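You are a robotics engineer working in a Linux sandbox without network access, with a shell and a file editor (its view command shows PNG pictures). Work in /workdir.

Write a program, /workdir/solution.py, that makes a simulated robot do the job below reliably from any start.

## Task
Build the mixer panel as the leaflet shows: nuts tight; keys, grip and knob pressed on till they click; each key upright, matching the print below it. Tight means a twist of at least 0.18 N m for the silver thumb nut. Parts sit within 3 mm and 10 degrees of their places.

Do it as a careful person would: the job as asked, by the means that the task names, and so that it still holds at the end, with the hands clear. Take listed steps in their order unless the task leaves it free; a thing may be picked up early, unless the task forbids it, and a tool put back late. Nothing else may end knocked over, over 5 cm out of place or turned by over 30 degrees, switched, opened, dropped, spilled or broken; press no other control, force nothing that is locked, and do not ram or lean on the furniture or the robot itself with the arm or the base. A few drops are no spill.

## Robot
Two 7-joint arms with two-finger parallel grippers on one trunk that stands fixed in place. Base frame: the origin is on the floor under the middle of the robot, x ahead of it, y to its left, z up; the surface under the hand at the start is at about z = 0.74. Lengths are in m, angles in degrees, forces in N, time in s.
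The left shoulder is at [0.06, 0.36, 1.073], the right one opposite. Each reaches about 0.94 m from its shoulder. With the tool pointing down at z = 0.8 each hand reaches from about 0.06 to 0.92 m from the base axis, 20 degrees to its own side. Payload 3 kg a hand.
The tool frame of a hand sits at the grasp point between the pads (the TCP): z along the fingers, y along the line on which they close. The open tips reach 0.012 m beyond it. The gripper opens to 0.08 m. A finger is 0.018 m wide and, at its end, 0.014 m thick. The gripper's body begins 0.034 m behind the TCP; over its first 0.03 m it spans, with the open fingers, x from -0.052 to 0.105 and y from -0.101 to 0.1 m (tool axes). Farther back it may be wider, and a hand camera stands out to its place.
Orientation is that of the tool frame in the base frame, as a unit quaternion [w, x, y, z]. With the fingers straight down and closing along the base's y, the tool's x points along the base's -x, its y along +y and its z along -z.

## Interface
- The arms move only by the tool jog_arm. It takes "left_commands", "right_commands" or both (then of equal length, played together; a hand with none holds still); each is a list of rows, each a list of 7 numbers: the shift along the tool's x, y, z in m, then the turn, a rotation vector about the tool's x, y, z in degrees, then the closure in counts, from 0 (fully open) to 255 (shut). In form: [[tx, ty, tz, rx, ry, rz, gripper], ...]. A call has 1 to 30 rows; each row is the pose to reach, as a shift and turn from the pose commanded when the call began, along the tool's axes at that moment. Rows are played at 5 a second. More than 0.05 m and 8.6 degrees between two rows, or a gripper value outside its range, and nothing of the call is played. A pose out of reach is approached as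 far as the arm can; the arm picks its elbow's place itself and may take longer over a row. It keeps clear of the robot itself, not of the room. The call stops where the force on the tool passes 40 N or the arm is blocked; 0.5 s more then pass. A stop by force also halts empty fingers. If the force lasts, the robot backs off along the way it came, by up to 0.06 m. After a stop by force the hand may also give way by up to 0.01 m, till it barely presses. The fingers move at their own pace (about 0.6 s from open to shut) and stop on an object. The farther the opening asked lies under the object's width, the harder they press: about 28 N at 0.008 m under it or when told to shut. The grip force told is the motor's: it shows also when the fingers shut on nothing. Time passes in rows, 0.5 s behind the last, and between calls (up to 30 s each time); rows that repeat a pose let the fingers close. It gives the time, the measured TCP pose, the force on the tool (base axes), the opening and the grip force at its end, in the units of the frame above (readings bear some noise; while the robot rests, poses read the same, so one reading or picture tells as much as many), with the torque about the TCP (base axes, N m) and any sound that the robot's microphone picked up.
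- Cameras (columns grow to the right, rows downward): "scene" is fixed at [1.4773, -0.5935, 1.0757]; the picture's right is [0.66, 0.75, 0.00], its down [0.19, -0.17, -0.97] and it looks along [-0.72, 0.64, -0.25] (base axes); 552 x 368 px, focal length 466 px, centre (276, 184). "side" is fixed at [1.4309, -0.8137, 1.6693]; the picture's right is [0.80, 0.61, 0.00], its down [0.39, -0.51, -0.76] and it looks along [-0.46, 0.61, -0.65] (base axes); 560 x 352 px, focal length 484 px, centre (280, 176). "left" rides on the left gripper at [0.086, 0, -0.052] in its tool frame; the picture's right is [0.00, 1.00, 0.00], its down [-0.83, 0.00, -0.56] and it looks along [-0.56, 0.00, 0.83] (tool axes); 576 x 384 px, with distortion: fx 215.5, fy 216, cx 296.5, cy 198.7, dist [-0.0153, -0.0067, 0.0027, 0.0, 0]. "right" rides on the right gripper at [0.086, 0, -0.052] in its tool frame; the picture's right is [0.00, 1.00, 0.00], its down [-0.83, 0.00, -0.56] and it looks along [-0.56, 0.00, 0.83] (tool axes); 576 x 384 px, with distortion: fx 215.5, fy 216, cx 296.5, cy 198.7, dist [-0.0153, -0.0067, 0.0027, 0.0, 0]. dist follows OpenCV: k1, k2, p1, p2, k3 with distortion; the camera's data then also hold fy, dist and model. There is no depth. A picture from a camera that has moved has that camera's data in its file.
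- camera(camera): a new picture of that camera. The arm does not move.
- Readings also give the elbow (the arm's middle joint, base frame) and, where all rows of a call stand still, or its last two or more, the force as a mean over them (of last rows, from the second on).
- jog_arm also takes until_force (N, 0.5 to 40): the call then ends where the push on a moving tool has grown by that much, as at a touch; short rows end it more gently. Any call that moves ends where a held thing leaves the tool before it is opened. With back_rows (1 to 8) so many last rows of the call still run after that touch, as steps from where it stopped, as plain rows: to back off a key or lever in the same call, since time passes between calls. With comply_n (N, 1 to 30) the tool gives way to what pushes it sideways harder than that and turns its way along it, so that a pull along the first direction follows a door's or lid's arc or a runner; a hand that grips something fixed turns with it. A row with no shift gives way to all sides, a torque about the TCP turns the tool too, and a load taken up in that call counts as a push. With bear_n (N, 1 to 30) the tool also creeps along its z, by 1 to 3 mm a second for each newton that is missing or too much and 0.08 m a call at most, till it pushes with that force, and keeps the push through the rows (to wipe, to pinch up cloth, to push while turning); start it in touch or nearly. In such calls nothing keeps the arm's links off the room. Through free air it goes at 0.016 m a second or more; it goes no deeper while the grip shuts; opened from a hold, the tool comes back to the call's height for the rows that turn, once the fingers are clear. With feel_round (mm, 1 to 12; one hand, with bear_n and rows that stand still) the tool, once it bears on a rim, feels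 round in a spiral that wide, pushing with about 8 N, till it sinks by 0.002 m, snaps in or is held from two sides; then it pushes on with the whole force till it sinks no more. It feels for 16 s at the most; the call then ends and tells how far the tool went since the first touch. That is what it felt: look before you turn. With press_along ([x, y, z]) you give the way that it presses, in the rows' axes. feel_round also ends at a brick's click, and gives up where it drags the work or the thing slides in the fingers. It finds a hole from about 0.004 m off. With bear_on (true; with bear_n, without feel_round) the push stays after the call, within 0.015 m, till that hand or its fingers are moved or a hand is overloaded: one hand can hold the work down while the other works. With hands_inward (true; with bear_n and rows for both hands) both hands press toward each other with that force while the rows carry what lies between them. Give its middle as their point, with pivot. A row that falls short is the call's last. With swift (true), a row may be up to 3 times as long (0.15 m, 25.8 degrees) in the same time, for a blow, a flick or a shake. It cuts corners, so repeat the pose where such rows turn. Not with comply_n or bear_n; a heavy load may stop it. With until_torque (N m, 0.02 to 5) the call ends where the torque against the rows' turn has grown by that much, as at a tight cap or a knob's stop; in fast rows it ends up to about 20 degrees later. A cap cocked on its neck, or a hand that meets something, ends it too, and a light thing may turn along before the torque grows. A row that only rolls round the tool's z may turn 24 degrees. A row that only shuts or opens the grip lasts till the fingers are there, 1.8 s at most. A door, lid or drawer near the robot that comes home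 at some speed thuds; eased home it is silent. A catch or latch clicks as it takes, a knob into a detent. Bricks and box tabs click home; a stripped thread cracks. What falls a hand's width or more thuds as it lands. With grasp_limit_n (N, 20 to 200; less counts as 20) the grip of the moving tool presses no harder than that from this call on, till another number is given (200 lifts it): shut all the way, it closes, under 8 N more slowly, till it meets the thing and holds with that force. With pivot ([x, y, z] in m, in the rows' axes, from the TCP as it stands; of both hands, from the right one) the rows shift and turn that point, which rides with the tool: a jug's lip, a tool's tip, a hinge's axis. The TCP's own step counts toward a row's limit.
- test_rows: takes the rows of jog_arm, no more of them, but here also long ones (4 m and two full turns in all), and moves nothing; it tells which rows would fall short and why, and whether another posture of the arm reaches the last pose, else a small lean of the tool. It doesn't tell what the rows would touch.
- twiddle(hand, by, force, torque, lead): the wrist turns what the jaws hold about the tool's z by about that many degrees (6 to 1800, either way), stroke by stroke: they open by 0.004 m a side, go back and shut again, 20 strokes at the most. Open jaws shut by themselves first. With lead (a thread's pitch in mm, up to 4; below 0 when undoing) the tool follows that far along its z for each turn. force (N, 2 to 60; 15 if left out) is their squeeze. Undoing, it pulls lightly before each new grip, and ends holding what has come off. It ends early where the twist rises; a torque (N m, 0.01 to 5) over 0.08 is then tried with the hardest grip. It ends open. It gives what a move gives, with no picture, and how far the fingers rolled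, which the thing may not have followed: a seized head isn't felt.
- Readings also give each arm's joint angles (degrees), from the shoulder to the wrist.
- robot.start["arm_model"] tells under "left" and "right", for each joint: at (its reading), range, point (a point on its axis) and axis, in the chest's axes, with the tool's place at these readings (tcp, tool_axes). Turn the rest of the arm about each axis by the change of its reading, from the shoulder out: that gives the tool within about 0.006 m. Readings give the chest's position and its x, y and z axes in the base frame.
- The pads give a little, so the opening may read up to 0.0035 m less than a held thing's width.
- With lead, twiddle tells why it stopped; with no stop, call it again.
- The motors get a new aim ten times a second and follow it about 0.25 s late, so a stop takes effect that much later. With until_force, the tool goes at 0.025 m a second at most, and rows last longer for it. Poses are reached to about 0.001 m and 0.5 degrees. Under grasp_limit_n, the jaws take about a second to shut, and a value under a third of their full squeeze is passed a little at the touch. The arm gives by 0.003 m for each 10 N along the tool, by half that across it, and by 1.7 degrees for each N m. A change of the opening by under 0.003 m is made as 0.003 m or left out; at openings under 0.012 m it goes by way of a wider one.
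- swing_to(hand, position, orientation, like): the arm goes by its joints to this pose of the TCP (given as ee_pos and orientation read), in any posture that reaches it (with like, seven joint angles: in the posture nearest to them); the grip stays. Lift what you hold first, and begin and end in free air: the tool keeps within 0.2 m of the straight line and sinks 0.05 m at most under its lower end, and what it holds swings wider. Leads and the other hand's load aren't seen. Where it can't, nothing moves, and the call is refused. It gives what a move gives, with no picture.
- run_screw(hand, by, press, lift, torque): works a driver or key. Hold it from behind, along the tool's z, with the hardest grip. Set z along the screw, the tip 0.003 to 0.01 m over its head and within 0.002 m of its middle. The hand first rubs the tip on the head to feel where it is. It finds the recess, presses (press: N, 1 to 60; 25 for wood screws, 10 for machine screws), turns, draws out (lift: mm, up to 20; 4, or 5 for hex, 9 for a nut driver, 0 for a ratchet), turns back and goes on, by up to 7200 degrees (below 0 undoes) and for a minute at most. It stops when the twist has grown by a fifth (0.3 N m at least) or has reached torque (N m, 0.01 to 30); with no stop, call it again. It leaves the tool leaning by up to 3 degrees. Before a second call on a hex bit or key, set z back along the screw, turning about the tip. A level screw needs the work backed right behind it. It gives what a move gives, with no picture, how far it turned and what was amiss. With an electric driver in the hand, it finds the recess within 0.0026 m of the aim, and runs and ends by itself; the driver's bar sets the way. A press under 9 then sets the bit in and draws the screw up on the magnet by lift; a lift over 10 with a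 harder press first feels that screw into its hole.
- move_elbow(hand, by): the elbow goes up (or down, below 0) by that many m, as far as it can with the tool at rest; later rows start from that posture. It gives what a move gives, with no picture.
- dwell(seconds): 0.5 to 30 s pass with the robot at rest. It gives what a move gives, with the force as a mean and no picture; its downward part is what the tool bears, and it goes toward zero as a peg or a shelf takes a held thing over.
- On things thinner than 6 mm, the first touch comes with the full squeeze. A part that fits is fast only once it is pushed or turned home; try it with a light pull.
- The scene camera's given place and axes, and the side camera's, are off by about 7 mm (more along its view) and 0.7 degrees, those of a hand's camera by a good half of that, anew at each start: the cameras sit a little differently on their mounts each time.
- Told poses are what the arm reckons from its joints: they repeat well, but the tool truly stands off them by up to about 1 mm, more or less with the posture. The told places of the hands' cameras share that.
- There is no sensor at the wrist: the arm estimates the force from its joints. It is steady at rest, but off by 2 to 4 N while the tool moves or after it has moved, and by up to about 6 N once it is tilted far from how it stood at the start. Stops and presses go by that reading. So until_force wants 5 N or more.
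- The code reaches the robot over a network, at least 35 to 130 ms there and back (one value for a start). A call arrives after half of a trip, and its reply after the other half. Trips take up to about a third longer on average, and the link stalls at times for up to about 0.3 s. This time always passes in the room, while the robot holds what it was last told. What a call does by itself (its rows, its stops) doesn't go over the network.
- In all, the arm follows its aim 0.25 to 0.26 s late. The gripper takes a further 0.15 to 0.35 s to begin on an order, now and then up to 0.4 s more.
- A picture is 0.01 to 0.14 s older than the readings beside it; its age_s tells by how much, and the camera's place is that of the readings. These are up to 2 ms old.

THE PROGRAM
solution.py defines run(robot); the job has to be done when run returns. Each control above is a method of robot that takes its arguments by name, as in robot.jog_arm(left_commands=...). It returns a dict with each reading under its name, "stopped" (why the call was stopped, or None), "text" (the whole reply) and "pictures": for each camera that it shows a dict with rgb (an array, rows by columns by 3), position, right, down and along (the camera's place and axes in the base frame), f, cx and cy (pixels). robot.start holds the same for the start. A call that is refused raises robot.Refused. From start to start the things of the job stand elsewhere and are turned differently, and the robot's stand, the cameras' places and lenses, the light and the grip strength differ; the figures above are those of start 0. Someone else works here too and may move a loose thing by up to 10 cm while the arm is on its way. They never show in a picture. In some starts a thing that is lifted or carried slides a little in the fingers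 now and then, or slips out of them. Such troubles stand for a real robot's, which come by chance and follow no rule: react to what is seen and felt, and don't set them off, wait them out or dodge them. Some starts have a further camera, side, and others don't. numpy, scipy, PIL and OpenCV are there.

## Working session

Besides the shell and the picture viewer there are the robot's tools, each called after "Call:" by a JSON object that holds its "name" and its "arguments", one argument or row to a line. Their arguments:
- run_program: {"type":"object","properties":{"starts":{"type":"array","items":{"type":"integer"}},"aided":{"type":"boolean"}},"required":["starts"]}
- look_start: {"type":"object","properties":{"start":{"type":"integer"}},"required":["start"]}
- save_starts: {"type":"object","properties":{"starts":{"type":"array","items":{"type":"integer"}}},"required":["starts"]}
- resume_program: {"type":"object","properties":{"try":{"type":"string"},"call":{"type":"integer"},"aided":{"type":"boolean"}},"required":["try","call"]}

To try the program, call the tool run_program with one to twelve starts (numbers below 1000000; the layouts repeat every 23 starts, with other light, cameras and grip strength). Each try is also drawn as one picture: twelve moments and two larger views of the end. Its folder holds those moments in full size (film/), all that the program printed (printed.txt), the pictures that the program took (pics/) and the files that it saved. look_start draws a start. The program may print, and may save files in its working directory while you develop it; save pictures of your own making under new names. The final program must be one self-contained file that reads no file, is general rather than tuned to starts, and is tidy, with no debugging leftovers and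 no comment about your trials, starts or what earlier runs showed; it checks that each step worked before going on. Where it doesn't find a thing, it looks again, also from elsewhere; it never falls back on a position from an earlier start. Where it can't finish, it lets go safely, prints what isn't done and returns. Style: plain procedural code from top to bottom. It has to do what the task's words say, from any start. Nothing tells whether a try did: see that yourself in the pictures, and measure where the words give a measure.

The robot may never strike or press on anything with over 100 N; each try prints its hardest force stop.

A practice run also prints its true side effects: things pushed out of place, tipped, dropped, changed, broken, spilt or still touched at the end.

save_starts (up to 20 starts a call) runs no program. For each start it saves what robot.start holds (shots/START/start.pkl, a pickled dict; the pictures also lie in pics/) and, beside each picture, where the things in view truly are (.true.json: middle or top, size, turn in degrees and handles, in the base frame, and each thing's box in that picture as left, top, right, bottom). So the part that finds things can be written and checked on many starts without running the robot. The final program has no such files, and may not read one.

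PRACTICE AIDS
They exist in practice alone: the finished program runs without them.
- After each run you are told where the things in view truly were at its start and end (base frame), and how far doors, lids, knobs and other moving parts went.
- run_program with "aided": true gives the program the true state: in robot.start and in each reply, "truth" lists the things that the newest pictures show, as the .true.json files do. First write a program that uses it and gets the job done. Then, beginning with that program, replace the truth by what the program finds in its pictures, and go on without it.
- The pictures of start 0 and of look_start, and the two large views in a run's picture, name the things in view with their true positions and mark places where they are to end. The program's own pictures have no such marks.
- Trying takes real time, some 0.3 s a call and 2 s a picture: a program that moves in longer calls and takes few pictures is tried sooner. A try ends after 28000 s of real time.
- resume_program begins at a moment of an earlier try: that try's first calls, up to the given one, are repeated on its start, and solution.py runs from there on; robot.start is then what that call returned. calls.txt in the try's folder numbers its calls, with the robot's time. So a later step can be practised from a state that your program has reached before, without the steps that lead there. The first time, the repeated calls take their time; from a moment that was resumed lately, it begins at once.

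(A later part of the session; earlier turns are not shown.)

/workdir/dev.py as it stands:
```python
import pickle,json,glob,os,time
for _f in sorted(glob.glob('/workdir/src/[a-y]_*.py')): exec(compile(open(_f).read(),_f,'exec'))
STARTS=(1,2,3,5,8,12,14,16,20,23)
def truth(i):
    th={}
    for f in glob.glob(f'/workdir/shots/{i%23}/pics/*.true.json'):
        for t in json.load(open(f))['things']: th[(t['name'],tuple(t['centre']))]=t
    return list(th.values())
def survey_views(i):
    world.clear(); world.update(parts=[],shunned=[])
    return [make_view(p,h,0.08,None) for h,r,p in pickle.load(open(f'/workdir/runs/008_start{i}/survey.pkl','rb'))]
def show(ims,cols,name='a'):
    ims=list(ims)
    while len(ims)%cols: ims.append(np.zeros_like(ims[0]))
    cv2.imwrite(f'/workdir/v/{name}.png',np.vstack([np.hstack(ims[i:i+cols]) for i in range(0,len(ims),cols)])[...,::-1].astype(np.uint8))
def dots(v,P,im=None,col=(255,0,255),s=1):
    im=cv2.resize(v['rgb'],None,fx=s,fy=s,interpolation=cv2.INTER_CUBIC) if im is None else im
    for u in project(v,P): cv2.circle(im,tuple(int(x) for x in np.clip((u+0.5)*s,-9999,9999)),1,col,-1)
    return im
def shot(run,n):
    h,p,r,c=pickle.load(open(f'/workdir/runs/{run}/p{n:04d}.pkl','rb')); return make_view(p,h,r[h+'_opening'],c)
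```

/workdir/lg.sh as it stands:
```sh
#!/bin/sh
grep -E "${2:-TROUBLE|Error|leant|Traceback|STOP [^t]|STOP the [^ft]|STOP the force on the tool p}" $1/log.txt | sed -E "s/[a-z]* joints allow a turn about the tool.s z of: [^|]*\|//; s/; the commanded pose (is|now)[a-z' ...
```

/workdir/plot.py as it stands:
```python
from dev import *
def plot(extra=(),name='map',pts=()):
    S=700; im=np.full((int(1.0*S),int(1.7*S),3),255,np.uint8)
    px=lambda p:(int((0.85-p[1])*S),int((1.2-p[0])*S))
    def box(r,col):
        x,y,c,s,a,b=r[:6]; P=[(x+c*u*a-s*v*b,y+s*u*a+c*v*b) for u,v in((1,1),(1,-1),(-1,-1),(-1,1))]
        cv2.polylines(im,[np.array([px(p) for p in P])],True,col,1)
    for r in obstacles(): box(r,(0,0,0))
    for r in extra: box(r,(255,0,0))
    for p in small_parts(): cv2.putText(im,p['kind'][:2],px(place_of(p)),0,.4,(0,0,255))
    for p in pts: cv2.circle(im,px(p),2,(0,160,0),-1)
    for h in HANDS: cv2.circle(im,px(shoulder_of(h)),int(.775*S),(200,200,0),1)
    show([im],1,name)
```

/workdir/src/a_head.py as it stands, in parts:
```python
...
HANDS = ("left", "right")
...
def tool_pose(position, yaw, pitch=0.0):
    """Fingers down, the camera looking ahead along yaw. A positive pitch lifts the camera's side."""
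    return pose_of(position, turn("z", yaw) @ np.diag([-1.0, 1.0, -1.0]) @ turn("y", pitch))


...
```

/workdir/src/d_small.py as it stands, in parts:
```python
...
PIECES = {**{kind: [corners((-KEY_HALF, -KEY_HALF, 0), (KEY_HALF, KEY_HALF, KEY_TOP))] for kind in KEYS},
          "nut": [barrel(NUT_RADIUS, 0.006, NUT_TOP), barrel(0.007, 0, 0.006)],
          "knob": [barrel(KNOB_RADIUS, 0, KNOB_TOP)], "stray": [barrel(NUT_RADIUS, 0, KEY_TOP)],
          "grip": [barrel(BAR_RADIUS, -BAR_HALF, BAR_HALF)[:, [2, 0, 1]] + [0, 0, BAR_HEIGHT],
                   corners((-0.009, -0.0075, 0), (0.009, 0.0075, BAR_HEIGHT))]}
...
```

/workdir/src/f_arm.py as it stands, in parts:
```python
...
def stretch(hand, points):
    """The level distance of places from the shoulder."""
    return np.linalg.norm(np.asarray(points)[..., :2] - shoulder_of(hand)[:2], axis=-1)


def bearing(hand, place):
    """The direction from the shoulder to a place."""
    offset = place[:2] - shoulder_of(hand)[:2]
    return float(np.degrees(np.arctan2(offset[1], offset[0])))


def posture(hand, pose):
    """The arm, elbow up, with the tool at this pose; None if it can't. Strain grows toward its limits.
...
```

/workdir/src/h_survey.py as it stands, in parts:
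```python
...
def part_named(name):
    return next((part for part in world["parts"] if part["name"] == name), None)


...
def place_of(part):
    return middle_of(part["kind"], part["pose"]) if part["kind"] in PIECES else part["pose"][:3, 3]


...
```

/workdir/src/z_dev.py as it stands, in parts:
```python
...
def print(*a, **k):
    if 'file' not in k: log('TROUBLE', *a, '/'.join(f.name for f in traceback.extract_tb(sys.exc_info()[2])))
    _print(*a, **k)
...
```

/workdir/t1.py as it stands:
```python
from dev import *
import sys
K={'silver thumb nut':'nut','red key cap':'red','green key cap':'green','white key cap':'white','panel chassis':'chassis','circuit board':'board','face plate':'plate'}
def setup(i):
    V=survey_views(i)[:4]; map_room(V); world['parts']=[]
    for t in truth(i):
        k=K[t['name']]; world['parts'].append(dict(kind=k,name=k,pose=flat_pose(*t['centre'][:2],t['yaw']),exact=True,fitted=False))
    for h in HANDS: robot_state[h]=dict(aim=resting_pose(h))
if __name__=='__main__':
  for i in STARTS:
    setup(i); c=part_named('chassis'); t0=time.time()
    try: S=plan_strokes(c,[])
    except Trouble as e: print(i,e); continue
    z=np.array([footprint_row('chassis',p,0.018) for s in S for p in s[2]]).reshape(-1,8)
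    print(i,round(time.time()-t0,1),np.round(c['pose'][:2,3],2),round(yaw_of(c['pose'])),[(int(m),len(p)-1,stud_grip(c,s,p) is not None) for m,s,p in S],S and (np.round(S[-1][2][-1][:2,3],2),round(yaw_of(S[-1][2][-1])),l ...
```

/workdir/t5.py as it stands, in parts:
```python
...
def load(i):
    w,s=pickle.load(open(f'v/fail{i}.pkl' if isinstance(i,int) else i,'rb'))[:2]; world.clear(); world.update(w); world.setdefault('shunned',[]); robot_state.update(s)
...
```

Call:
{"name": "run_program", "arguments": {
  "starts": [0,13,15,6,8,19,4,10]
}}

```text
start 0: the program ran to its end; ended at 1844 s after 602 calls; force stops 0; side effects: none; picture: runs/021_start0/film.png
truly, at the start (base frame, m): panel chassis middle [0.771, 0.117, 0.76], turned 91.0 degrees; circuit board middle [0.87, -0.233, 0.763], turned 46.0 degrees; face plate middle [0.888, 0.472, 0.752], turned 136.0 degrees; silver thumb nut middle [0.542, 0.353, 0.748], turned -43.0 degrees; silver thumb nut middle [0.571, 0.087, 0.748], turned 155.0 degrees; silver thumb nut middle [0.65, 0.301, 0.748], turned -2.0 degrees; silver thumb nut middle [0.533, 0.487, 0.748], turned 114.0 degrees; red key cap middle [0.632, -0.089, 0.748], turned 114.0 degrees; red key cap middle [0.565, -0.214, 0.748], turned 177.0 degrees; red key cap middle [0.589, 0.031, 0.748], turned 153.0 degrees; red key cap middle [0.634, 0.081, 0.748], turned 138.0 degrees; green key cap middle [0.635, -0.041, 0.748], turned -115.0 degrees; green key cap middle [0.569, 0.203, 0.748], turned -141.0 degrees; green key cap middle [0.604, -0.357, 0.748], turned 45.0 degrees; green key cap middle [0.612, -0.185, 0.748], turned 154.0 degrees; white key cap middle [0.632, -0.141, 0.748], turned -104.0 degrees
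truly, at the end (base frame, m): panel chassis middle [0.696, 0.015, 0.76], turned 89.0 degrees; circuit board middle [0.697, 0.015, 0.781], turned 89.0 degrees; face plate middle [0.697, 0.016, 0.778], turned 89.0 degrees; silver thumb nut middle [0.756, 0.142, 0.777], turned -1.0 degrees; silver thumb nut middle [0.636, -0.112, 0.777], turned -80.0 degrees; silver thumb nut middle [0.752, -0.114, 0.777], turned -100.0 degrees; silver thumb nut middle [0.64, 0.144, 0.777], turned -96.0 degrees; red key cap middle [0.692, -0.075, 0.775], turned 89.0 degrees; red key cap middle [0.692, -0.043, 0.775], turned 89.0 degrees; red key cap middle [0.693, -0.011, 0.775], turned 89.0 degrees; red key cap middle [0.693, 0.021, 0.775], turned 89.0 degrees; green key cap middle [0.732, -0.076, 0.775], turned 88.0 degrees; green key cap middle [0.732, -0.044, 0.775], turned 89.0 degrees; green key cap middle [0.595, -0.348, 0.749], turned 13.0 degrees; green key cap middle [0.733, 0.02, 0.775], turned 89.0 degrees; white key cap middle [0.665, -0.395, 0.748], turned 180.0 degrees
the green 2 is not between the fingers
the right hand was stopped on its way: stopped in row 3 (right hand): the held thing left the tool; the commanded pose is now the measured one
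a green part can't be set upright
a green part can't be set upright
a green part can't be set upright
a green part can't be set upright
a green part can't be set upright
giving up. Not done: pressing on a green part, pressing on a yellow part, pressing on a white part, pressing on a knob part, pressing on a grip part.
steps 15 calls 602

start 13: the program ran to its end; ended at 2090 s after 726 calls; force stops 0; side effects: none; picture: runs/021_start13/film.png
truly, at the start (base frame, m): panel chassis middle [0.782, 0.171, 0.76], turned -162.0 degrees; circuit board middle [0.775, -0.243, 0.763], turned 130.0 degrees; face plate middle [0.693, 0.443, 0.752], turned -16.0 degrees; silver thumb nut middle [0.494, 0.375, 0.748], turned -114.0 degrees; silver thumb nut middle [0.556, 0.029, 0.748], turned -65.0 degrees; silver thumb nut middle [0.485, 0.188, 0.748], turned -86.0 degrees; silver thumb nut middle [0.554, 0.102, 0.748], turned 142.0 degrees; red key cap middle [0.568, -0.147, 0.748], turned -118.0 degrees; red key cap middle [0.463, -0.2, 0.748], turned -4.0 degrees; red key cap middle [0.562, -0.393, 0.748], turned -84.0 degrees; red key cap middle [0.505, -0.032, 0.748], turned 143.0 degrees; green key cap middle [0.358, -0.157, 0.748], turned -139.0 degrees; green key cap middle [0.657, -0.008, 0.748], turned 121.0 degrees; green key cap middle [0.589, -0.019, 0.748], turned 81.0 degrees; green key cap middle [0.583, -0.072, 0.748], turned 89.0 degrees; white key cap middle [0.525, -0.203, 0.748], turned 82.0 degrees
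truly, at the end (base frame, m): panel chassis middle [0.665, 0.179, 0.76], turned -157.0 degrees; circuit board middle [0.665, 0.178, 0.781], turned -157.0 degrees; face plate middle [0.666, 0.179, 0.778], turned -157.0 degrees; silver thumb nut middle [0.57, 0.076, 0.777], turned -149.0 degrees; silver thumb nut middle [0.805, 0.176, 0.777], turned -45.0 degrees; silver thumb nut middle [0.76, 0.283, 0.777], turned -90.0 degrees; silver thumb nut middle [0.524, 0.183, 0.777], turned 138.0 degrees; red key cap middle [0.749, 0.21, 0.775], turned -157.0 degrees; red key cap middle [0.72, 0.197, 0.775], turned -157.0 degrees; red key cap middle [0.69, 0.185, 0.775], turned -157.0 degrees; red key cap middle [0.661, 0.172, 0.775], turned -157.0 degrees; green key cap middle [0.734, 0.247, 0.775], turned -157.0 degrees; green key cap middle [0.704, 0.234, 0.775], turned -157.0 degrees; green key cap middle [0.675, 0.221, 0.775], turned -156.0 degrees; green key cap middle [0.645, 0.209, 0.775], turned -157.0 degrees; white key cap middle [0.584, 0.139, 0.775], turned -157.0 degrees
something is in the way at the nut
something is in the way at the nut
no hand can bring the green 1 to its place
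steps 20 calls 726

start 15: the program ran to its end; ended at 2261 s after 836 calls; force stops 0; side effects: none; picture: runs/021_start15/film.png
truly, at the start (base frame, m): panel chassis middle [0.843, -0.09, 0.76], turned 165.0 degrees; circuit board middle [0.9, -0.354, 0.763], turned 15.0 degrees; face plate middle [0.817, 0.241, 0.752], turned -7.0 degrees; silver thumb nut middle [0.693, 0.082, 0.748], turned 159.0 degrees; silver thumb nut middle [0.562, 0.109, 0.748], turned 85.0 degrees; silver thumb nut middle [0.589, 0.042, 0.748], turned -12.0 degrees; silver thumb nut middle [0.523, 0.235, 0.748], turned 144.0 degrees; red key cap middle [0.658, -0.345, 0.748], turned -148.0 degrees; red key cap middle [0.491, -0.391, 0.748], turned 21.0 degrees; red key cap middle [0.564, -0.119, 0.748], turned -85.0 degrees; red key cap middle [0.664, -0.449, 0.748], turned -47.0 degrees; green key cap middle [0.596, -0.28, 0.748], turned -120.0 degrees; green key cap middle [0.74, 0.09, 0.748], turned 69.0 degrees; green key cap middle [0.715, -0.231, 0.748], turned -2.0 degrees; green key cap middle [0.674, -0.261, 0.748], turned -145.0 degrees; white key cap middle [0.638, -0.095, 0.748], turned 58.0 degrees
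truly, at the end (base frame, m): panel chassis middle [0.716, -0.07, 0.76], turned 96.0 degrees; circuit board middle [0.715, -0.069, 0.781], turned 96.0 degrees; face plate middle [0.716, -0.069, 0.778], turned 96.0 degrees; silver thumb nut middle [0.671, -0.203, 0.777], turned 74.0 degrees; silver thumb nut middle [0.786, -0.191, 0.777], turned 12.0 degrees; silver thumb nut middle [0.645, 0.052, 0.777], turned -105.0 degrees; silver thumb nut middle [0.76, 0.063, 0.777], turned -58.0 degrees; red key cap middle [0.72, -0.159, 0.775], turned 96.0 degrees; red key cap middle [0.717, -0.127, 0.775], turned 95.0 degrees; red key cap middle [0.714, -0.095, 0.775], turned 96.0 degrees; red key cap middle [0.711, -0.063, 0.775], turned 96.0 degrees; green key cap middle [0.76, -0.155, 0.775], turned 96.0 degrees; green key cap middle [0.757, -0.123, 0.775], turned 96.0 degrees; green key cap middle [0.754, -0.091, 0.775], turned 96.0 degrees; green key cap middle [0.75, -0.059, 0.775], turned 96.0 degrees; white key cap middle [0.702, 0.02, 0.775], turned 96.0 degrees
the right hand finds no clear way
the right hand was stopped on its way: stopped in row 6 (right hand): the held thing left the tool; the commanded pose is now the measured one
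no hand can bring the red 2 to its place
the red 2 lies otherwise than planned
the right hand was stopped on its way: stopped in row 8 (right hand): the held thing left the tool; the commanded pose is now the measured one
the left hand was stopped on its way: stopped in row 4 (left hand): the held thing left the tool; the commanded pose is now the measured one
the left hand was stopped on its way: stopped in row 9 (left hand): the held thing left the tool; the commanded pose is now the measured one
steps 20 calls 836

start 6: the program ran to its end; ended at 1893 s after 621 calls; force stops 0; side effects: none; picture: runs/021_start6/film.png
truly, at the start (base frame, m): panel chassis middle [0.745, 0.022, 0.76], turned 163.0 degrees; circuit board middle [0.81, -0.373, 0.763], turned 104.0 degrees; face plate middle [0.815, 0.323, 0.752], turned -140.0 degrees; silver thumb nut middle [0.396, 0.284, 0.748], turned 96.0 degrees; silver thumb nut middle [0.499, 0.235, 0.748], turned -40.0 degrees; silver thumb nut middle [0.436, 0.348, 0.748], turned 158.0 degrees; silver thumb nut middle [0.543, 0.343, 0.748], turned 71.0 degrees; red key cap middle [0.654, -0.337, 0.748], turned 45.0 degrees; red key cap middle [0.567, -0.136, 0.748], turned -30.0 degrees; red key cap middle [0.62, -0.211, 0.748], turned -70.0 degrees; red key cap middle [0.502, -0.244, 0.748], turned -136.0 degrees; green key cap middle [0.53, -0.336, 0.748], turned -166.0 degrees; green key cap middle [0.742, -0.162, 0.748], turned 10.0 degrees; green key cap middle [0.384, -0.256, 0.748], turned 82.0 degrees; green key cap middle [0.626, -0.295, 0.748], turned 94.0 degrees; white key cap middle [0.507, -0.046, 0.748], turned 19.0 degrees
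truly, at the end (base frame, m): panel chassis middle [0.656, 0.024, 0.76], turned 108.0 degrees; circuit board middle [0.656, 0.025, 0.781], turned 108.0 degrees; face plate middle [0.657, 0.024, 0.778], turned 108.0 degrees; silver thumb nut middle [0.672, 0.164, 0.777], turned 89.0 degrees; silver thumb nut middle [0.751, -0.08, 0.777], turned 174.0 degrees; silver thumb nut middle [0.562, 0.129, 0.777], turned -61.0 degrees; silver thumb nut middle [0.64, -0.115, 0.777], turned 12.0 degrees; red key cap middle [0.679, -0.062, 0.775], turned 108.0 degrees; red key cap middle [0.67, -0.031, 0.775], turned 109.0 degrees; red key cap middle [0.66, -0.001, 0.775], turned 108.0 degrees; red key cap middle [0.65, 0.03, 0.775], turned 108.0 degrees; green key cap middle [0.718, -0.049, 0.775], turned 108.0 degrees; green key cap middle [0.708, -0.019, 0.775], turned 108.0 degrees; green key cap middle [0.698, 0.011, 0.775], turned 108.0 degrees; green key cap middle [0.688, 0.042, 0.775], turned 108.0 degrees; white key cap middle [0.624, 0.109, 0.775], turned 108.0 degrees
no hand can bring the nut to its place
no hand can bring the nut to its place
a nut part is not where it was
no hand can bring the green 3 to its place
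steps 20 calls 621

start 8: the program ran to its end; ended at 1829 s after 613 calls; force stops 0; side effects: none; picture: runs/021_start8/film.png
truly, at the start (base frame, m): panel chassis middle [0.414, -0.137, 0.76], turned -28.0 degrees; circuit board middle [0.462, 0.127, 0.763], turned 179.0 degrees; face plate middle [0.484, -0.471, 0.752], turned -172.0 degrees; silver thumb nut middle [0.766, -0.367, 0.748], turned 67.0 degrees; silver thumb nut middle [0.749, -0.237, 0.748], turned 129.0 degrees; silver thumb nut middle [0.715, -0.158, 0.748], turned 143.0 degrees; silver thumb nut middle [0.714, -0.464, 0.748], turned 33.0 degrees; red key cap middle [0.784, 0.197, 0.748], turned 35.0 degrees; red key cap middle [0.692, 0.123, 0.748], turned -24.0 degrees; red key cap middle [0.751, 0.305, 0.748], turned -114.0 degrees; red key cap middle [0.695, -0.062, 0.748], turned -134.0 degrees; green key cap middle [0.792, 0.06, 0.748], turned 87.0 degrees; green key cap middle [0.694, 0.078, 0.748], turned 179.0 degrees; green key cap middle [0.65, 0.04, 0.748], turned -126.0 degrees; green key cap middle [0.638, 0.086, 0.748], turned 156.0 degrees; white key cap middle [0.77, -0.055, 0.748], turned 37.0 degrees
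truly, at the end (base frame, m): panel chassis middle [0.414, -0.137, 0.76], turned -29.0 degrees; circuit board middle [0.414, -0.137, 0.781], turned -29.0 degrees; face plate middle [0.414, -0.137, 0.778], turned -28.0 degrees; silver thumb nut middle [0.498, -0.249, 0.777], turned 76.0 degrees; silver thumb nut middle [0.329, -0.024, 0.777], turned 145.0 degrees; silver thumb nut middle [0.273, -0.126, 0.777], turned 164.0 degrees; silver thumb nut middle [0.554, -0.147, 0.777], turned 52.0 degrees; red key cap middle [0.337, -0.09, 0.775], turned -28.0 degrees; red key cap middle [0.365, -0.106, 0.775], turned -28.0 degrees; red key cap middle [0.393, -0.121, 0.775], turned -29.0 degrees; red key cap middle [0.421, -0.136, 0.775], turned -29.0 degrees; green key cap middle [0.318, -0.126, 0.775], turned -28.0 degrees; green key cap middle [0.346, -0.141, 0.775], turned -29.0 degrees; green key cap middle [0.374, -0.156, 0.775], turned -29.0 degrees; green key cap middle [0.402, -0.171, 0.775], turned -29.0 degrees; white key cap middle [0.495, -0.177, 0.775], turned -29.0 degrees
the board is not between the fingers
the plate has left the fingers
something is in the way at the red 2
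the left hand was stopped on its way: stopped in row 10 (left hand): the held thing left the tool; the commanded pose is now the measured one
steps 20 calls 613

start 19: the program ran to its end; ended at 1938 s after 689 calls; force stops 0; side effects: none; picture: runs/021_start19/film.png
truly, at the start (base frame, m): panel chassis middle [0.488, -0.259, 0.76], turned 164.0 degrees; circuit board middle [0.494, 0.156, 0.763], turned -33.0 degrees; face plate middle [0.527, -0.562, 0.752], turned 152.0 degrees; silver thumb nut middle [0.682, -0.163, 0.748], turned 40.0 degrees; silver thumb nut middle [0.727, -0.285, 0.748], turned 8.0 degrees; silver thumb nut middle [0.771, -0.34, 0.748], turned -116.0 degrees; silver thumb nut middle [0.748, -0.608, 0.748], turned 61.0 degrees; red key cap middle [0.814, -0.145, 0.748], turned 175.0 degrees; red key cap middle [0.657, -0.01, 0.748], turned 141.0 degrees; red key cap middle [0.897, 0.135, 0.748], turned -83.0 degrees; red key cap middle [0.804, -0.09, 0.748], turned 118.0 degrees; green key cap middle [0.763, 0.128, 0.748], turned 169.0 degrees; green key cap middle [0.61, -0.055, 0.748], turned -28.0 degrees; green key cap middle [0.728, 0.017, 0.748], turned 0.0 degrees; green key cap middle [0.52, -0.016, 0.748], turned -80.0 degrees; white key cap middle [0.897, 0.07, 0.748], turned 112.0 degrees
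truly, at the end (base frame, m): panel chassis middle [0.488, -0.26, 0.76], turned 164.0 degrees; circuit board middle [0.488, -0.26, 0.781], turned 164.0 degrees; face plate middle [0.489, -0.26, 0.778], turned 164.0 degrees; silver thumb nut middle [0.627, -0.24, 0.777], turned 18.0 degrees; silver thumb nut middle [0.595, -0.351, 0.777], turned -9.0 degrees; silver thumb nut middle [0.722, -0.319, 0.751], turned -33.0 degrees; silver thumb nut middle [0.381, -0.168, 0.777], turned 85.0 degrees; red key cap middle [0.814, -0.145, 0.748], turned 175.0 degrees; red key cap middle [0.657, -0.01, 0.748], turned 141.0 degrees; red key cap middle [0.897, 0.135, 0.748], turned -83.0 degrees; red key cap middle [0.804, -0.09, 0.748], turned 118.0 degrees; green key cap middle [0.763, 0.128, 0.748], turned 169.0 degrees; green key cap middle [0.61, -0.055, 0.748], turned -28.0 degrees; green key cap middle [0.728, 0.017, 0.748], turned 0.0 degrees; green key cap middle [0.52, -0.016, 0.748], turned -80.0 degrees; white key cap middle [0.897, 0.07, 0.748], turned 112.0 degrees
the right hand was stopped on its way: stopped in row 3 (right hand): the held thing left the tool; the commanded pose is now the measured one
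a nut part is not where it was
no nut part is in sight
no nut part is in sight
no nut part is in sight
no nut part is in sight
no nut part is in sight
giving up. Not done: tightening nut 4, pressing on a red part, pressing on a red part, pressing on a red part, pressing on a red part, pressing on a green part, pressing on a green part, pressing on a green part, pressing on a green part, pressing on a yellow part, pressing on a white part, pressing on a knob part, pressing on a grip part.
steps 7 calls 689

start 4: the program ran to its end; ended at 1877 s after 654 calls; force stops 0; side effects: none; picture: runs/021_start4/film.png
truly, at the start (base frame, m): panel chassis middle [0.506, -0.232, 0.76], turned 177.0 degrees; circuit board middle [0.518, 0.089, 0.763], turned 104.0 degrees; face plate middle [0.679, -0.664, 0.752], turned -82.0 degrees; silver thumb nut middle [0.678, -0.354, 0.748], turned -18.0 degrees; silver thumb nut middle [0.619, -0.351, 0.748], turned 152.0 degrees; silver thumb nut middle [0.497, -0.428, 0.748], turned -134.0 degrees; silver thumb nut middle [0.781, -0.364, 0.748], turned -54.0 degrees; red key cap middle [0.751, 0.075, 0.748], turned -149.0 degrees; red key cap middle [0.702, 0.319, 0.748], turned -34.0 degrees; red key cap middle [0.795, -0.199, 0.748], turned 82.0 degrees; red key cap middle [0.777, 0.294, 0.748], turned -88.0 degrees; green key cap middle [0.696, -0.257, 0.748], turned 10.0 degrees; green key cap middle [0.746, -0.111, 0.748], turned -139.0 degrees; green key cap middle [0.838, 0.134, 0.748], turned -138.0 degrees; green key cap middle [0.833, -0.007, 0.748], turned -163.0 degrees; white key cap middle [0.796, 0.032, 0.748], turned -180.0 degrees
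truly, at the end (base frame, m): panel chassis middle [0.504, -0.23, 0.76], turned 176.0 degrees; circuit board middle [0.505, -0.23, 0.781], turned 176.0 degrees; face plate middle [0.504, -0.23, 0.778], turned 176.0 degrees; silver thumb nut middle [0.38, -0.164, 0.777], turned -11.0 degrees; silver thumb nut middle [0.636, -0.181, 0.777], turned 125.0 degrees; silver thumb nut middle [0.628, -0.297, 0.777], turned -118.0 degrees; silver thumb nut middle [0.373, -0.28, 0.777], turned -114.0 degrees; red key cap middle [0.595, -0.239, 0.775], turned 177.0 degrees; red key cap middle [0.563, -0.237, 0.775], turned 177.0 degrees; red key cap middle [0.531, -0.235, 0.775], turned 177.0 degrees; red key cap middle [0.499, -0.233, 0.775], turned 176.0 degrees; green key cap middle [0.597, -0.199, 0.775], turned 176.0 degrees; green key cap middle [0.565, -0.197, 0.775], turned 176.0 degrees; green key cap middle [0.534, -0.195, 0.775], turned 176.0 degrees; green key cap middle [0.502, -0.193, 0.775], turned 177.0 degrees; white key cap middle [0.415, -0.228, 0.775], turned 177.0 degrees
the nut has left the fingers
the red 3 does not click
the right hand was stopped on its way: stopped in row 4 (right hand): the held thing left the tool; the commanded pose is now the measured one
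the green 3 lies otherwise than planned
steps 20 calls 654

start 10: the program ran to its end; ended at 1332 s after 367 calls; force stops 0; side effects: none; picture: runs/021_start10/film.png
truly, at the start (base frame, m): panel chassis middle [0.715, 0.16, 0.76], turned 90.0 degrees; circuit board middle [0.785, -0.166, 0.763], turned -2.0 degrees; face plate middle [0.828, 0.533, 0.752], turned -114.0 degrees; silver thumb nut middle [0.596, 0.366, 0.748], turned 108.0 degrees; silver thumb nut middle [0.539, 0.116, 0.748], turned 37.0 degrees; silver thumb nut middle [0.647, 0.4, 0.748], turned -115.0 degrees; silver thumb nut middle [0.597, 0.494, 0.748], turned -92.0 degrees; red key cap middle [0.889, 0.057, 0.748], turned -29.0 degrees; red key cap middle [0.584, 0.11, 0.748], turned -159.0 degrees; red key cap middle [0.468, -0.139, 0.748], turned -13.0 degrees; red key cap middle [0.572, 0.259, 0.748], turned -43.0 degrees; green key cap middle [0.846, 0.139, 0.748], turned 50.0 degrees; green key cap middle [0.59, 0.026, 0.748], turned -11.0 degrees; green key cap middle [0.584, -0.1, 0.748], turned 159.0 degrees; green key cap middle [0.613, -0.053, 0.748], turned -11.0 degrees; white key cap middle [0.688, -0.047, 0.748], turned 3.0 degrees
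truly, at the end (base frame, m): panel chassis middle [0.709, 0.191, 0.76], turned 84.0 degrees; circuit board middle [0.71, 0.19, 0.781], turned 84.0 degrees; face plate middle [0.709, 0.19, 0.778], turned 84.0 degrees; silver thumb nut middle [0.638, 0.069, 0.777], turned 77.0 degrees; silver thumb nut middle [0.753, 0.057, 0.777], turned 172.0 degrees; silver thumb nut middle [0.779, 0.312, 0.777], turned -131.0 degrees; silver thumb nut middle [0.664, 0.324, 0.777], turned -134.0 degrees; red key cap middle [0.889, 0.057, 0.748], turned -29.0 degrees; red key cap middle [0.7, 0.133, 0.775], turned 84.0 degrees; red key cap middle [0.468, -0.139, 0.748], turned -13.0 degrees; red key cap middle [0.706, 0.196, 0.775], turned 84.0 degrees; green key cap middle [0.846, 0.139, 0.748], turned 50.0 degrees; green key cap middle [0.59, 0.026, 0.748], turned -11.0 degrees; green key cap middle [0.621, -0.289, 0.748], turned 90.0 degrees; green key cap middle [0.613, -0.053, 0.748], turned -11.0 degrees; white key cap middle [0.65, -0.004, 0.748], turned 30.0 degrees
something is in the way at the board
no hand can bring the red 1 to its place
no hand can bring the red 1 to its place
no hand can bring the red 1 to its place
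no hand can bring the red 1 to its place
no hand can bring the red 1 to its place
giving up. Not done: pressing on a red part, pressing on a red part, pressing on a green part, pressing on a green part, pressing on a green part, pressing on a green part, pressing on a yellow part, pressing on a white part, pressing on a knob part, pressing on a grip part.
steps 10 calls 367
```

```bash
cd /workdir; cat v/m3.txt | cut -c1-250; ./lg.sh runs/021_start0 TROUBLE 200;  ./lg.sh runs/021_start19 TROUBLE 200; grep -h LEANT runs/021*/log.txt
```

```text
0 [ 0.71 -0.01] 88 calls 410 takes 34 52s cha8/11 nut2/3 nut2/4 red2/3 gre2/3 gre2/3 yel2/2 kno2/4 [no hand can bring the knob to its place] gri2/3
4 [ 0.51 -0.23] 177 calls 285 takes 23 36s cha0/1 red2/2 red2/3 gre2/2 gre2/2 gri2/7
7 [0.67 0.01] 84 calls 315 takes 25 79s cha0/5 pla2/4 red1/6 gre2/4 gre2/3 yel2/5 whi2/6 gri3/15
9 [ 0.69 -0.  ] -92 calls 404 takes 32 105s cha7/15 boa1/7 nut3/5 red1/8 red2/9 gre2/5 gre2/10 gre2/6 gri2/6
10 [0.69 0.19] 93 calls 146 takes 10 52s cha1/15 boa2/16 FAIL red: {'no hand can bring the red 1 to its place'}
11 [0.65 0.  ] -120 calls 329 takes 26 72s cha3/10 nut1/6 red2/3 red2/3 gre2/3 yel2/6 gri2/6
18 [0.71 0.02] -99 calls 364 takes 29 72s cha5/16 nut2/6 red2/3 gre2/5 gre2/6 gri3/9
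19 [ 0.49 -0.26] 164 calls 128 takes 10 25s cha0/1 red2/3 FAIL red: {'no hand can bring the red 3 to its place'}
21 [ 0.69 -0.03] -84 calls 367 takes 29 48s cha0/4 nut2/3 nut2/3 red2/3 red2/4 red2/3 gre2/2 yel2/2 whi2/2 kno2/2 gri3/6
22 [0.67 0.06] 103 calls 333 takes 26 46s cha2/6 nut2/3 red2/3 gre2/3 gre2/3 yel2/2 gri2/4
1 [0.64 0.06] 58 calls 352 takes 29 55s cha4/10 red2/3 red2/3 gre2/3 yel2/3 whi2/3 gri3/11
2 [0.69 0.02] -98 calls 382 takes 29 55s cha6/16 red2/3 red2/3 gre2/3 kno2/3 gri2/3
3 [ 0.7  -0.29] -124 calls 374 takes 30 61s cha6/20 pla4/8 nut2/3 gri3/8
5 [0.7  0.01] 81 calls 386 takes 31 51s cha8/12 nut2/3 red2/6 red2/3 yel2/2 gri2/3
8 [ 0.41 -0.14] -28 calls 265 takes 21 34s cha0/1 red2/3 red2/3 gri2/3
12 [ 0.75 -0.28] 96 calls 513 takes 43 88s cha4/16 boa3/7 pla3/9 nut7/18 [a small part can't be moved out of the way] nut2/3 nut2/3 red2/2 red2/2 red2/3 gre2/2 yel2/2 whi2/5 kno2/2 gri3/8
14 [ 0.55 -0.14] 162 calls 273 takes 22 35s cha0/1 gre2/2 whi2/2 gri3/6
16 [0.72 0.38] -78 calls 436 takes 34 71s cha3/22 boa3/8 red2/2 red2/2 red2/2 gre2/2 gre2/2 gre2/2 gre2/2 yel2/2 whi2/2 gri3/12
20 [0.71 0.1 ] -100 calls 382 takes 29 52s cha5/11 pla2/3 red2/2 gre2/2 gre2/11 [no hand can bring the green 2 to its place;no hand can bring the green 2 to its place] gre2/2 gri2/3
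[77 164s] TROUBLE the green 2 is not between the fingers place_chassis/bring_chassis/set_aside/carry_to_table/take
[567 1774s] TROUBLE the right hand was stopped on its way: r3: the held thing left the tool/press_on/bring_over/plan_small/set_aside/carry_to_table/put_down/travel
[582 1804s] TROUBLE a green part can't be set upright press_on/next_part/set_upright
[591 1818s] TROUBLE a green part can't be set upright press_on/next_part/set_upright
[591 1818s] TROUBLE a green part can't be set upright press_on/next_part/set_upright
[600 1836s] TROUBLE a green part can't be set upright press_on/next_part/set_upright
[600 1836s] TROUBLE a green part can't be set upright press_on/next_part/set_upright
[600 1836s] TROUBLE giving up. Not done: pressing on a green part, pressing on a yellow part, pressing on a white part, pressing on a knob part, pressing on a grip part. run/attempt
[170 645s] TROUBLE the right hand was stopped on its way: r3: the held thing left the tool/screw_on/put_nut_on/bring_over/travel
[215 739s] TROUBLE a nut part is not where it was screw_on/put_nut_on/next_part/set_upright/stand_up/set_aside/carry_to_table/take/inspect/measure_small
[332 1149s] TROUBLE no nut part is in sight screw_on/put_nut_on/next_part
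[413 1323s] TROUBLE no nut part is in sight screw_on/put_nut_on/next_part
[508 1535s] TROUBLE no nut part is in sight screw_on/put_nut_on/next_part
[595 1731s] TROUBLE no nut part is in sight screw_on/put_nut_on/next_part
[687 1934s] TROUBLE no nut part is in sight screw_on/put_nut_on/next_part
[687 1934s] TROUBLE giving up. Not done: tightening nut 4, pressing on a red part, pressing on a red part, pressing on a red part, pressing on a red part, pressing on a green part, pressing on a green
[105 232s] LEANT [23.4, 76.3, 29.0, 46.2, -25.8, 53.3, -32.2] [0.3419, 0.194, 1.078] [0.08, 0.609, 0.787, -0.056]
[106 233s] LEANT [22.3, 71.3, 29.6, 49.8, -25.1, 55.2, -31.6] [0.3431, 0.1999, 1.106] [0.079, 0.609, 0.787, -0.056]
[89 199s] LEANT [4.1, 24.3, 14.0, 142.4, -22.0, 15.2, -125.7] [0.261, 0.325, 1.328] [-0.001, 0.99, 0.139, -0.003]
[107 242s] LEANT [5.3, 25.1, 12.8, 141.9, -21.9, 14.7, -155.7] [0.2641, 0.3228, 1.325] [0.0, 0.993, -0.121, -0.001]
[485 1634s] LEANT [57.2, 60.0, -8.9, 81.9, 16.7, 15.1, -6.0] [0.241, 0.103, 1.1596] [0.191, 0.375, 0.903, -0.083]
```

```bash
cd /workdir; grep -l LEANT runs/021*/log.txt; grep -B1 -A1 LEANT runs/021*/log.txt | grep -v "^--" | grep -v LEANT | cut -c10-330 | grep -v "joints allow"; python3 t5.py 10:"red 1" 19:"red 3" 19:white; sed -n '/^def drag_closer/,$p' src/k_shift.py
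```

```text
runs/021_start10/log.txt
runs/021_start13/log.txt
runs/021_start6/log.txt
start10/log.txt-[105 232s] jog_arm left 8 g/take/slide {'until_force': 14} [706.7, -144.8, 779.8] F [-0.5, 0.9, 0.5] o 0.0353 0.0 STOP stopped in row 6 (left hand): the arm was blocked (forearm on something outside); the commanded pose is now the measured one {'the left forearm leant on something, up to 46 N': '', 'hard
start10/log.txt-[106 233s] jog_arm left 6 attempt/free_hand/slide  [707.0, -144.5, 819.9] F [-0.1, 0.8, 1.0] o 0.0353 0.1  {'the left forearm leant on something, up to 26 N': '', 'hardest press of base, trunk or arm so far': '45 N', 'stops so far': 1}
start10/log.txt-[107 235s] jog_arm left 15 search/overview/travel  [739.4, 220.7, 1120.3] F [-1.3, 0.5, 2.1] o 0.0802 0.0  {'hardest press of base, trunk or arm so far': '45 N', 'stops so far': 1}
start13/log.txt-[89 199s] jog_arm left 8 g/take/slide {'until_force': 14} [483.8, 187.0, 769.6] F [-0.1, -1.2, 0.3] o 0.046 0.1 STOP stopped in row 6 (left hand): the arm was blocked; the commanded pose is now the measured one {'the left forearm leant on something, up to 15 N': '', 'stops so far': 1, 'stopped in row 6 (
start13/log.txt-[107 242s] jog_arm left 8 g/take/slide {'until_force': 14} [486.5, 186.7, 765.4] F [0.8, -0.3, -0.9] o 0.046 0.1 STOP stopped in row 7 (left hand): the arm was blocked; the commanded pose is now the measured one {'the left forearm leant on something, up to 16 N': '', 'stops so far': 2, 'stopped in row 7 
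start6/log.txt-[485 1634s] jog_arm left 9 put_down/g/lower {'until_force': 8} [573.3, -228.6, 759.2] F [0.6, -0.8, 1.3] o 0.0234 30.4  {'the left forearm leant on something, up to 10 N': ''}
10 red 1 [0.889 0.057 0.748] leaflet local [ 0.498 -0.108  0.008]
   left [(-1000, 'reach', 45, 166), (-1000, 'reach', 45, 151), (-1000, 'reach', 45, 136), (-1000, 'reach', 45, 121)] [(3, 'fing', 0, -87), (1, 'fing', 11, 93), (1, 'fing', 11, -87), (1, 'fing', 11, -87)]
   right [(-1000, 'reach', 45, 166), (-1000, 'reach', 45, 151), (-1000, 'reach', 45, 136), (-1000, 'reach', 45, 121)] [(3, 'fing', 0, 93), (1, 'fing', 11, 93), (0, 'fing', 20, 93), (0, 'fing', 22, -87)]
19 red 3 [0.897 0.135 0.748] leaflet local [ 0.052 -0.34   0.008]
   left [(-20, 'palmF', 45, -158), (-27, 'palmF', 45, -173), (-32, 'palmF', 34, -173), (-39, 'palmF', 34, 172)] [(3, 'fing', 0, 164), (3, 'fing', 0, -16), (1, 'fing', 11, 164), (1, 'fing', 11, -16)]
   right [(-1000, 'reach', 45, 172), (-1000, 'reach', 45, 157), (-1000, 'reach', 45, 142), (-1000, 'reach', 45, 127)] [(3, 'fing', 0, 164), (3, 'fing', 0, -16), (1, 'fing', 11, 164), (1, 'fing', 11, 164)]
19 white [0.897 0.07  0.748] leaflet local [ 0.051 -0.275  0.008]
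   left [(-1000, 'reach', 45, 172), (-1000, 'reach', 45, 157), (-1000, 'reach', 45, 142), (-1000, 'reach', 45, 127)] [(3, 'fing', 0, 164), (3, 'fing', 0, -16), (3, 'fing', 0, -106), (1, 'fing', 11, 164)]
   right [(-1000, 'reach', 45, 172), (-1000, 'reach', 45, 157), (-1000, 'reach', 45, 142), (-1000, 'reach', 45, 127)] [(3, 'fing', 0, 164), (3, 'fing', 0, 74), (3, 'fing', 0, -16), (1, 'fing', 11, 164)]
def drag_closer(part, hand):
    """Press on a flat part with both fingertips and draw it to where the hand reaches its handle."""
    kind, solids = part["kind"], solid_rows(part)
    handle = apply(part["pose"], [*HANDLES[kind], 0])
    needed = np.minimum(0.015, distances(rim_of(kind, part["pose"]), solids).min(1) - 0.003)
    choices = []
    for angle in np.arange(-90, 91, 10) + bearing(hand, handle) + 180:
        for length in np.arange(0.01, 0.4, 0.01):
            rim = rim_of(kind, shifted(part["pose"], length * heading(angle)))
            if (distances(rim, solids).min(1) < needed).any() or cell_values(world["inland"], rim).min() < 0.005:
                break
            left = stretch(hand, handle + length * heading(angle)) - 0.755
            if left < 0 or left < stretch(hand, handle) - 0.785:
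                zone = np.array([footprint_row(kind, shifted(part["pose"], way * heading(angle)), 0.008)
                                 for way in np.linspace(0.01, length, 8)])
                choices.append((length + 0.08 * len(in_the_way(zone)) + 8 * max(0.0, left), length * heading(angle), zone))
            if left < 0:
                break
    for _, shift, zone in sorted(choices, key=lambda choice: choice[0])[:12]:
        if in_the_way(zone):
            clear_out(zone, np.vstack([corridors(), footprint_row("chassis", part_named("chassis")["pose"], 0.01)]))
        press = fingertip_drag(part, hand, shift)
        if press is None:
            continue
        tool, opening = press
        before = part["pose"]
        inspect(part, [hand], tool)
        if gap(before, part["pose"])[0] > 0.005 or gap(before, part["pose"])[1] > 2:
            return
        travel(hand, raised(tool, 0.03), opening)
        if lower(hand, tool, 0.003, 6) < 0.003:
            start = tcp(hand)
            robot_state[hand]["aim"] = start
            play(hand, [start] * 4 + line(start, shifted(start, shift), 0.008), bear_n=12,
                 press_along=[float(value) for value in -start[2, :3]])
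            part["pose"] = shifted(part["pose"], (tcp(hand) - start)[:3, 3] * [1, 1, 0])
        slide(hand, raised(tcp(hand), 0.04))
        inspect(part, [hand])
        return
    raise NoWay(f"the {part['name']} can't be drawn closer")


def turn_on_table(part, target):
    """Put a flat part down anew, so that a hand can take it from there to the target."""
    kind, solids = part["kind"], solid_rows(part)
    handle, choices = apply(part["pose"], [*HANDLES[kind], 0]), []
    ways = [(hand, hold) for hand in HANDS for hold, _, cost in holds(kind, target) if cost < 1]
    first = [(hand, hold) for hand, hold in ways if posture(hand, part["pose"] @ hold)]
    last = [(hand, hold) for hand, hold in ways if posture(hand, target @ hold)]
    for x, y, yaw in itertools.product(np.arange(-0.24, 0.13, 0.03), np.arange(-0.39, 0.4, 0.03), range(0, 360, 15)):
        pose = flat_pose(handle[0] + x, handle[1] + y, yaw) @ pose_of([-HANDLES[kind][0], -HANDLES[kind][1], 0])
        choices.append((np.hypot(x, y) + gap(pose, part["pose"])[1] / 900, pose))
    fitting = []
    for cost, pose in sorted(choices, key=lambda choice: choice[0]):
        rim = rim_of(kind, pose)
        if cell_values(world["inland"], rim).min() > 0.005 and distances(rim, solids).min() > 0.015 \
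                and all(any(posture(hand, pose @ hold) for hand, hold in ends) for ends in (first, last)):
            zone = np.array([footprint_row(kind, pose, 0.008)])
            fitting.append((cost + 0.08 * len(in_the_way(zone)), pose, zone))
            if len(fitting) == 150:
                break
    for _, pose, zone in sorted(fitting, key=lambda choice: choice[0])[:40]:
        if plan_carry(part, part["pose"], [pose]) and plan_carry(part, pose, [target], True):
            clear_out(zone, np.array([footprint_row("chassis", part_named("chassis")["pose"], 0.01)]))
            plan = plan_carry(part, part["pose"], [pose])
            if plan is not None:
                carry_to_table(part, plan)
                return
    raise NoWay(f"no hand can take the {part['name']} to its place")


def plan_flat(part, target):
    """A plan to carry a flat part to the target; the part is drawn closer or turned till there is one."""
    for _ in range(6):
        plan = plan_carry(part, part["pose"], [target], True)
        handle = apply(part["pose"], [*HANDLES[part["kind"]], 0])
        hand = min(HANDS, key=lambda hand: stretch(hand, handle))
        far = stretch(hand, handle) > 0.77 and not is_askew(part["pose"])
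        if plan is not None and (plan["cost"] < 4.5 or not far):
            return plan
        if far:
            try:
                drag_closer(part, hand)
            except Trouble:
                if plan is None:
                    raise
                return plan
        else:
            turn_on_table(part, target)
    raise Trouble(f"the {part['name']} does not come into reach")
```

```bash
cd /workdir; cat > t16.py <<'E'
from t5 import *
from t1 import K
for s in range(23):
    T=[(min(stretch(h,np.array(t['centre'])) for h in HANDS),t['name'][:5]) for t in truth(s) if K[t['name']] in PIECES]
    if os.path.exists(f'worlds/{s}.pkl'): T+=[(min(stretch(h,place_of(p)) for h in HANDS),p['kind']) for p in pickle.load(open(f'worlds/{s}.pkl','rb'))['parts'] if p['kind'] in ('grip','knob','yellow')]
    print(s,[(round(a,3),b) for a,b in sorted(T)[::-1] if a>.82],end=' ')
print()
for p in (30,38,45,48,52,56):
    print(p,[max([r for r in np.arange(.8,.92,.001) if posture('left',tool_pose([.06+r,.36,.758],180+y,p))],default=0).round(3) for y in (0,4,8,15,-8,-15,-25)])
load(10); p=part_named('red 1'); print(place_of(p), stretch('left',place_of(p)), bearing('left',place_of(p)))
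import plot; plot.plot(name='map10'); load(19); plot.plot(name='map19')
a=cv2.imread('v/map10.png'); b=cv2.imread('v/map19.png'); cv2.imwrite('v/a.png',cv2.resize(np.vstack([a,b]),None,fx=.75,fy=.75,interpolation=cv2.INTER_AREA))
E
python3 t16.py
```

```text
0 [(np.float64(0.868), 'knob')] 1 [(np.float64(0.861), 'red k')] 2 [] 3 [(np.float64(0.821), 'silve')] 4 [(np.float64(0.85), 'green')] 5 [] 6 [] 7 [] 8 [] 9 [] 10 [(np.float64(0.883), 'red k')] 11 [] 12 [] 13 [] 14 [(np.float64(0.835), 'white')] 15 [] 16 [] 17 [] 18 [] 19 [(np.float64(0.886), 'white'), (np.float64(0.867), 'red k')] 20 [] 21 [(np.float64(0.857), 'silve'), (np.float64(0.841), 'green')] 22 [] Traceback (most recent call last):
  File "/workdir/t16.py", line 9, in <module>
    print(p,[max([r for r in np.arange(.8,.92,.001) if posture('left',tool_pose([.06+r,.36,.758],180+y,p))],default=0).round(3) for y in (0,4,8,15,-8,-15,-25)])
             ^^^^^^^^^^^^^^^^^^^^^^^^^^^^^^^^^^^^^^^^^^^^^^^^^^^^^^^^^^^^^^^^^^^^^^^^^^^^^^^^^^^^^^^^^^^^^^^^^^^^^^^^^^^^^^^
AttributeError: 'int' object has no attribute 'round'
```

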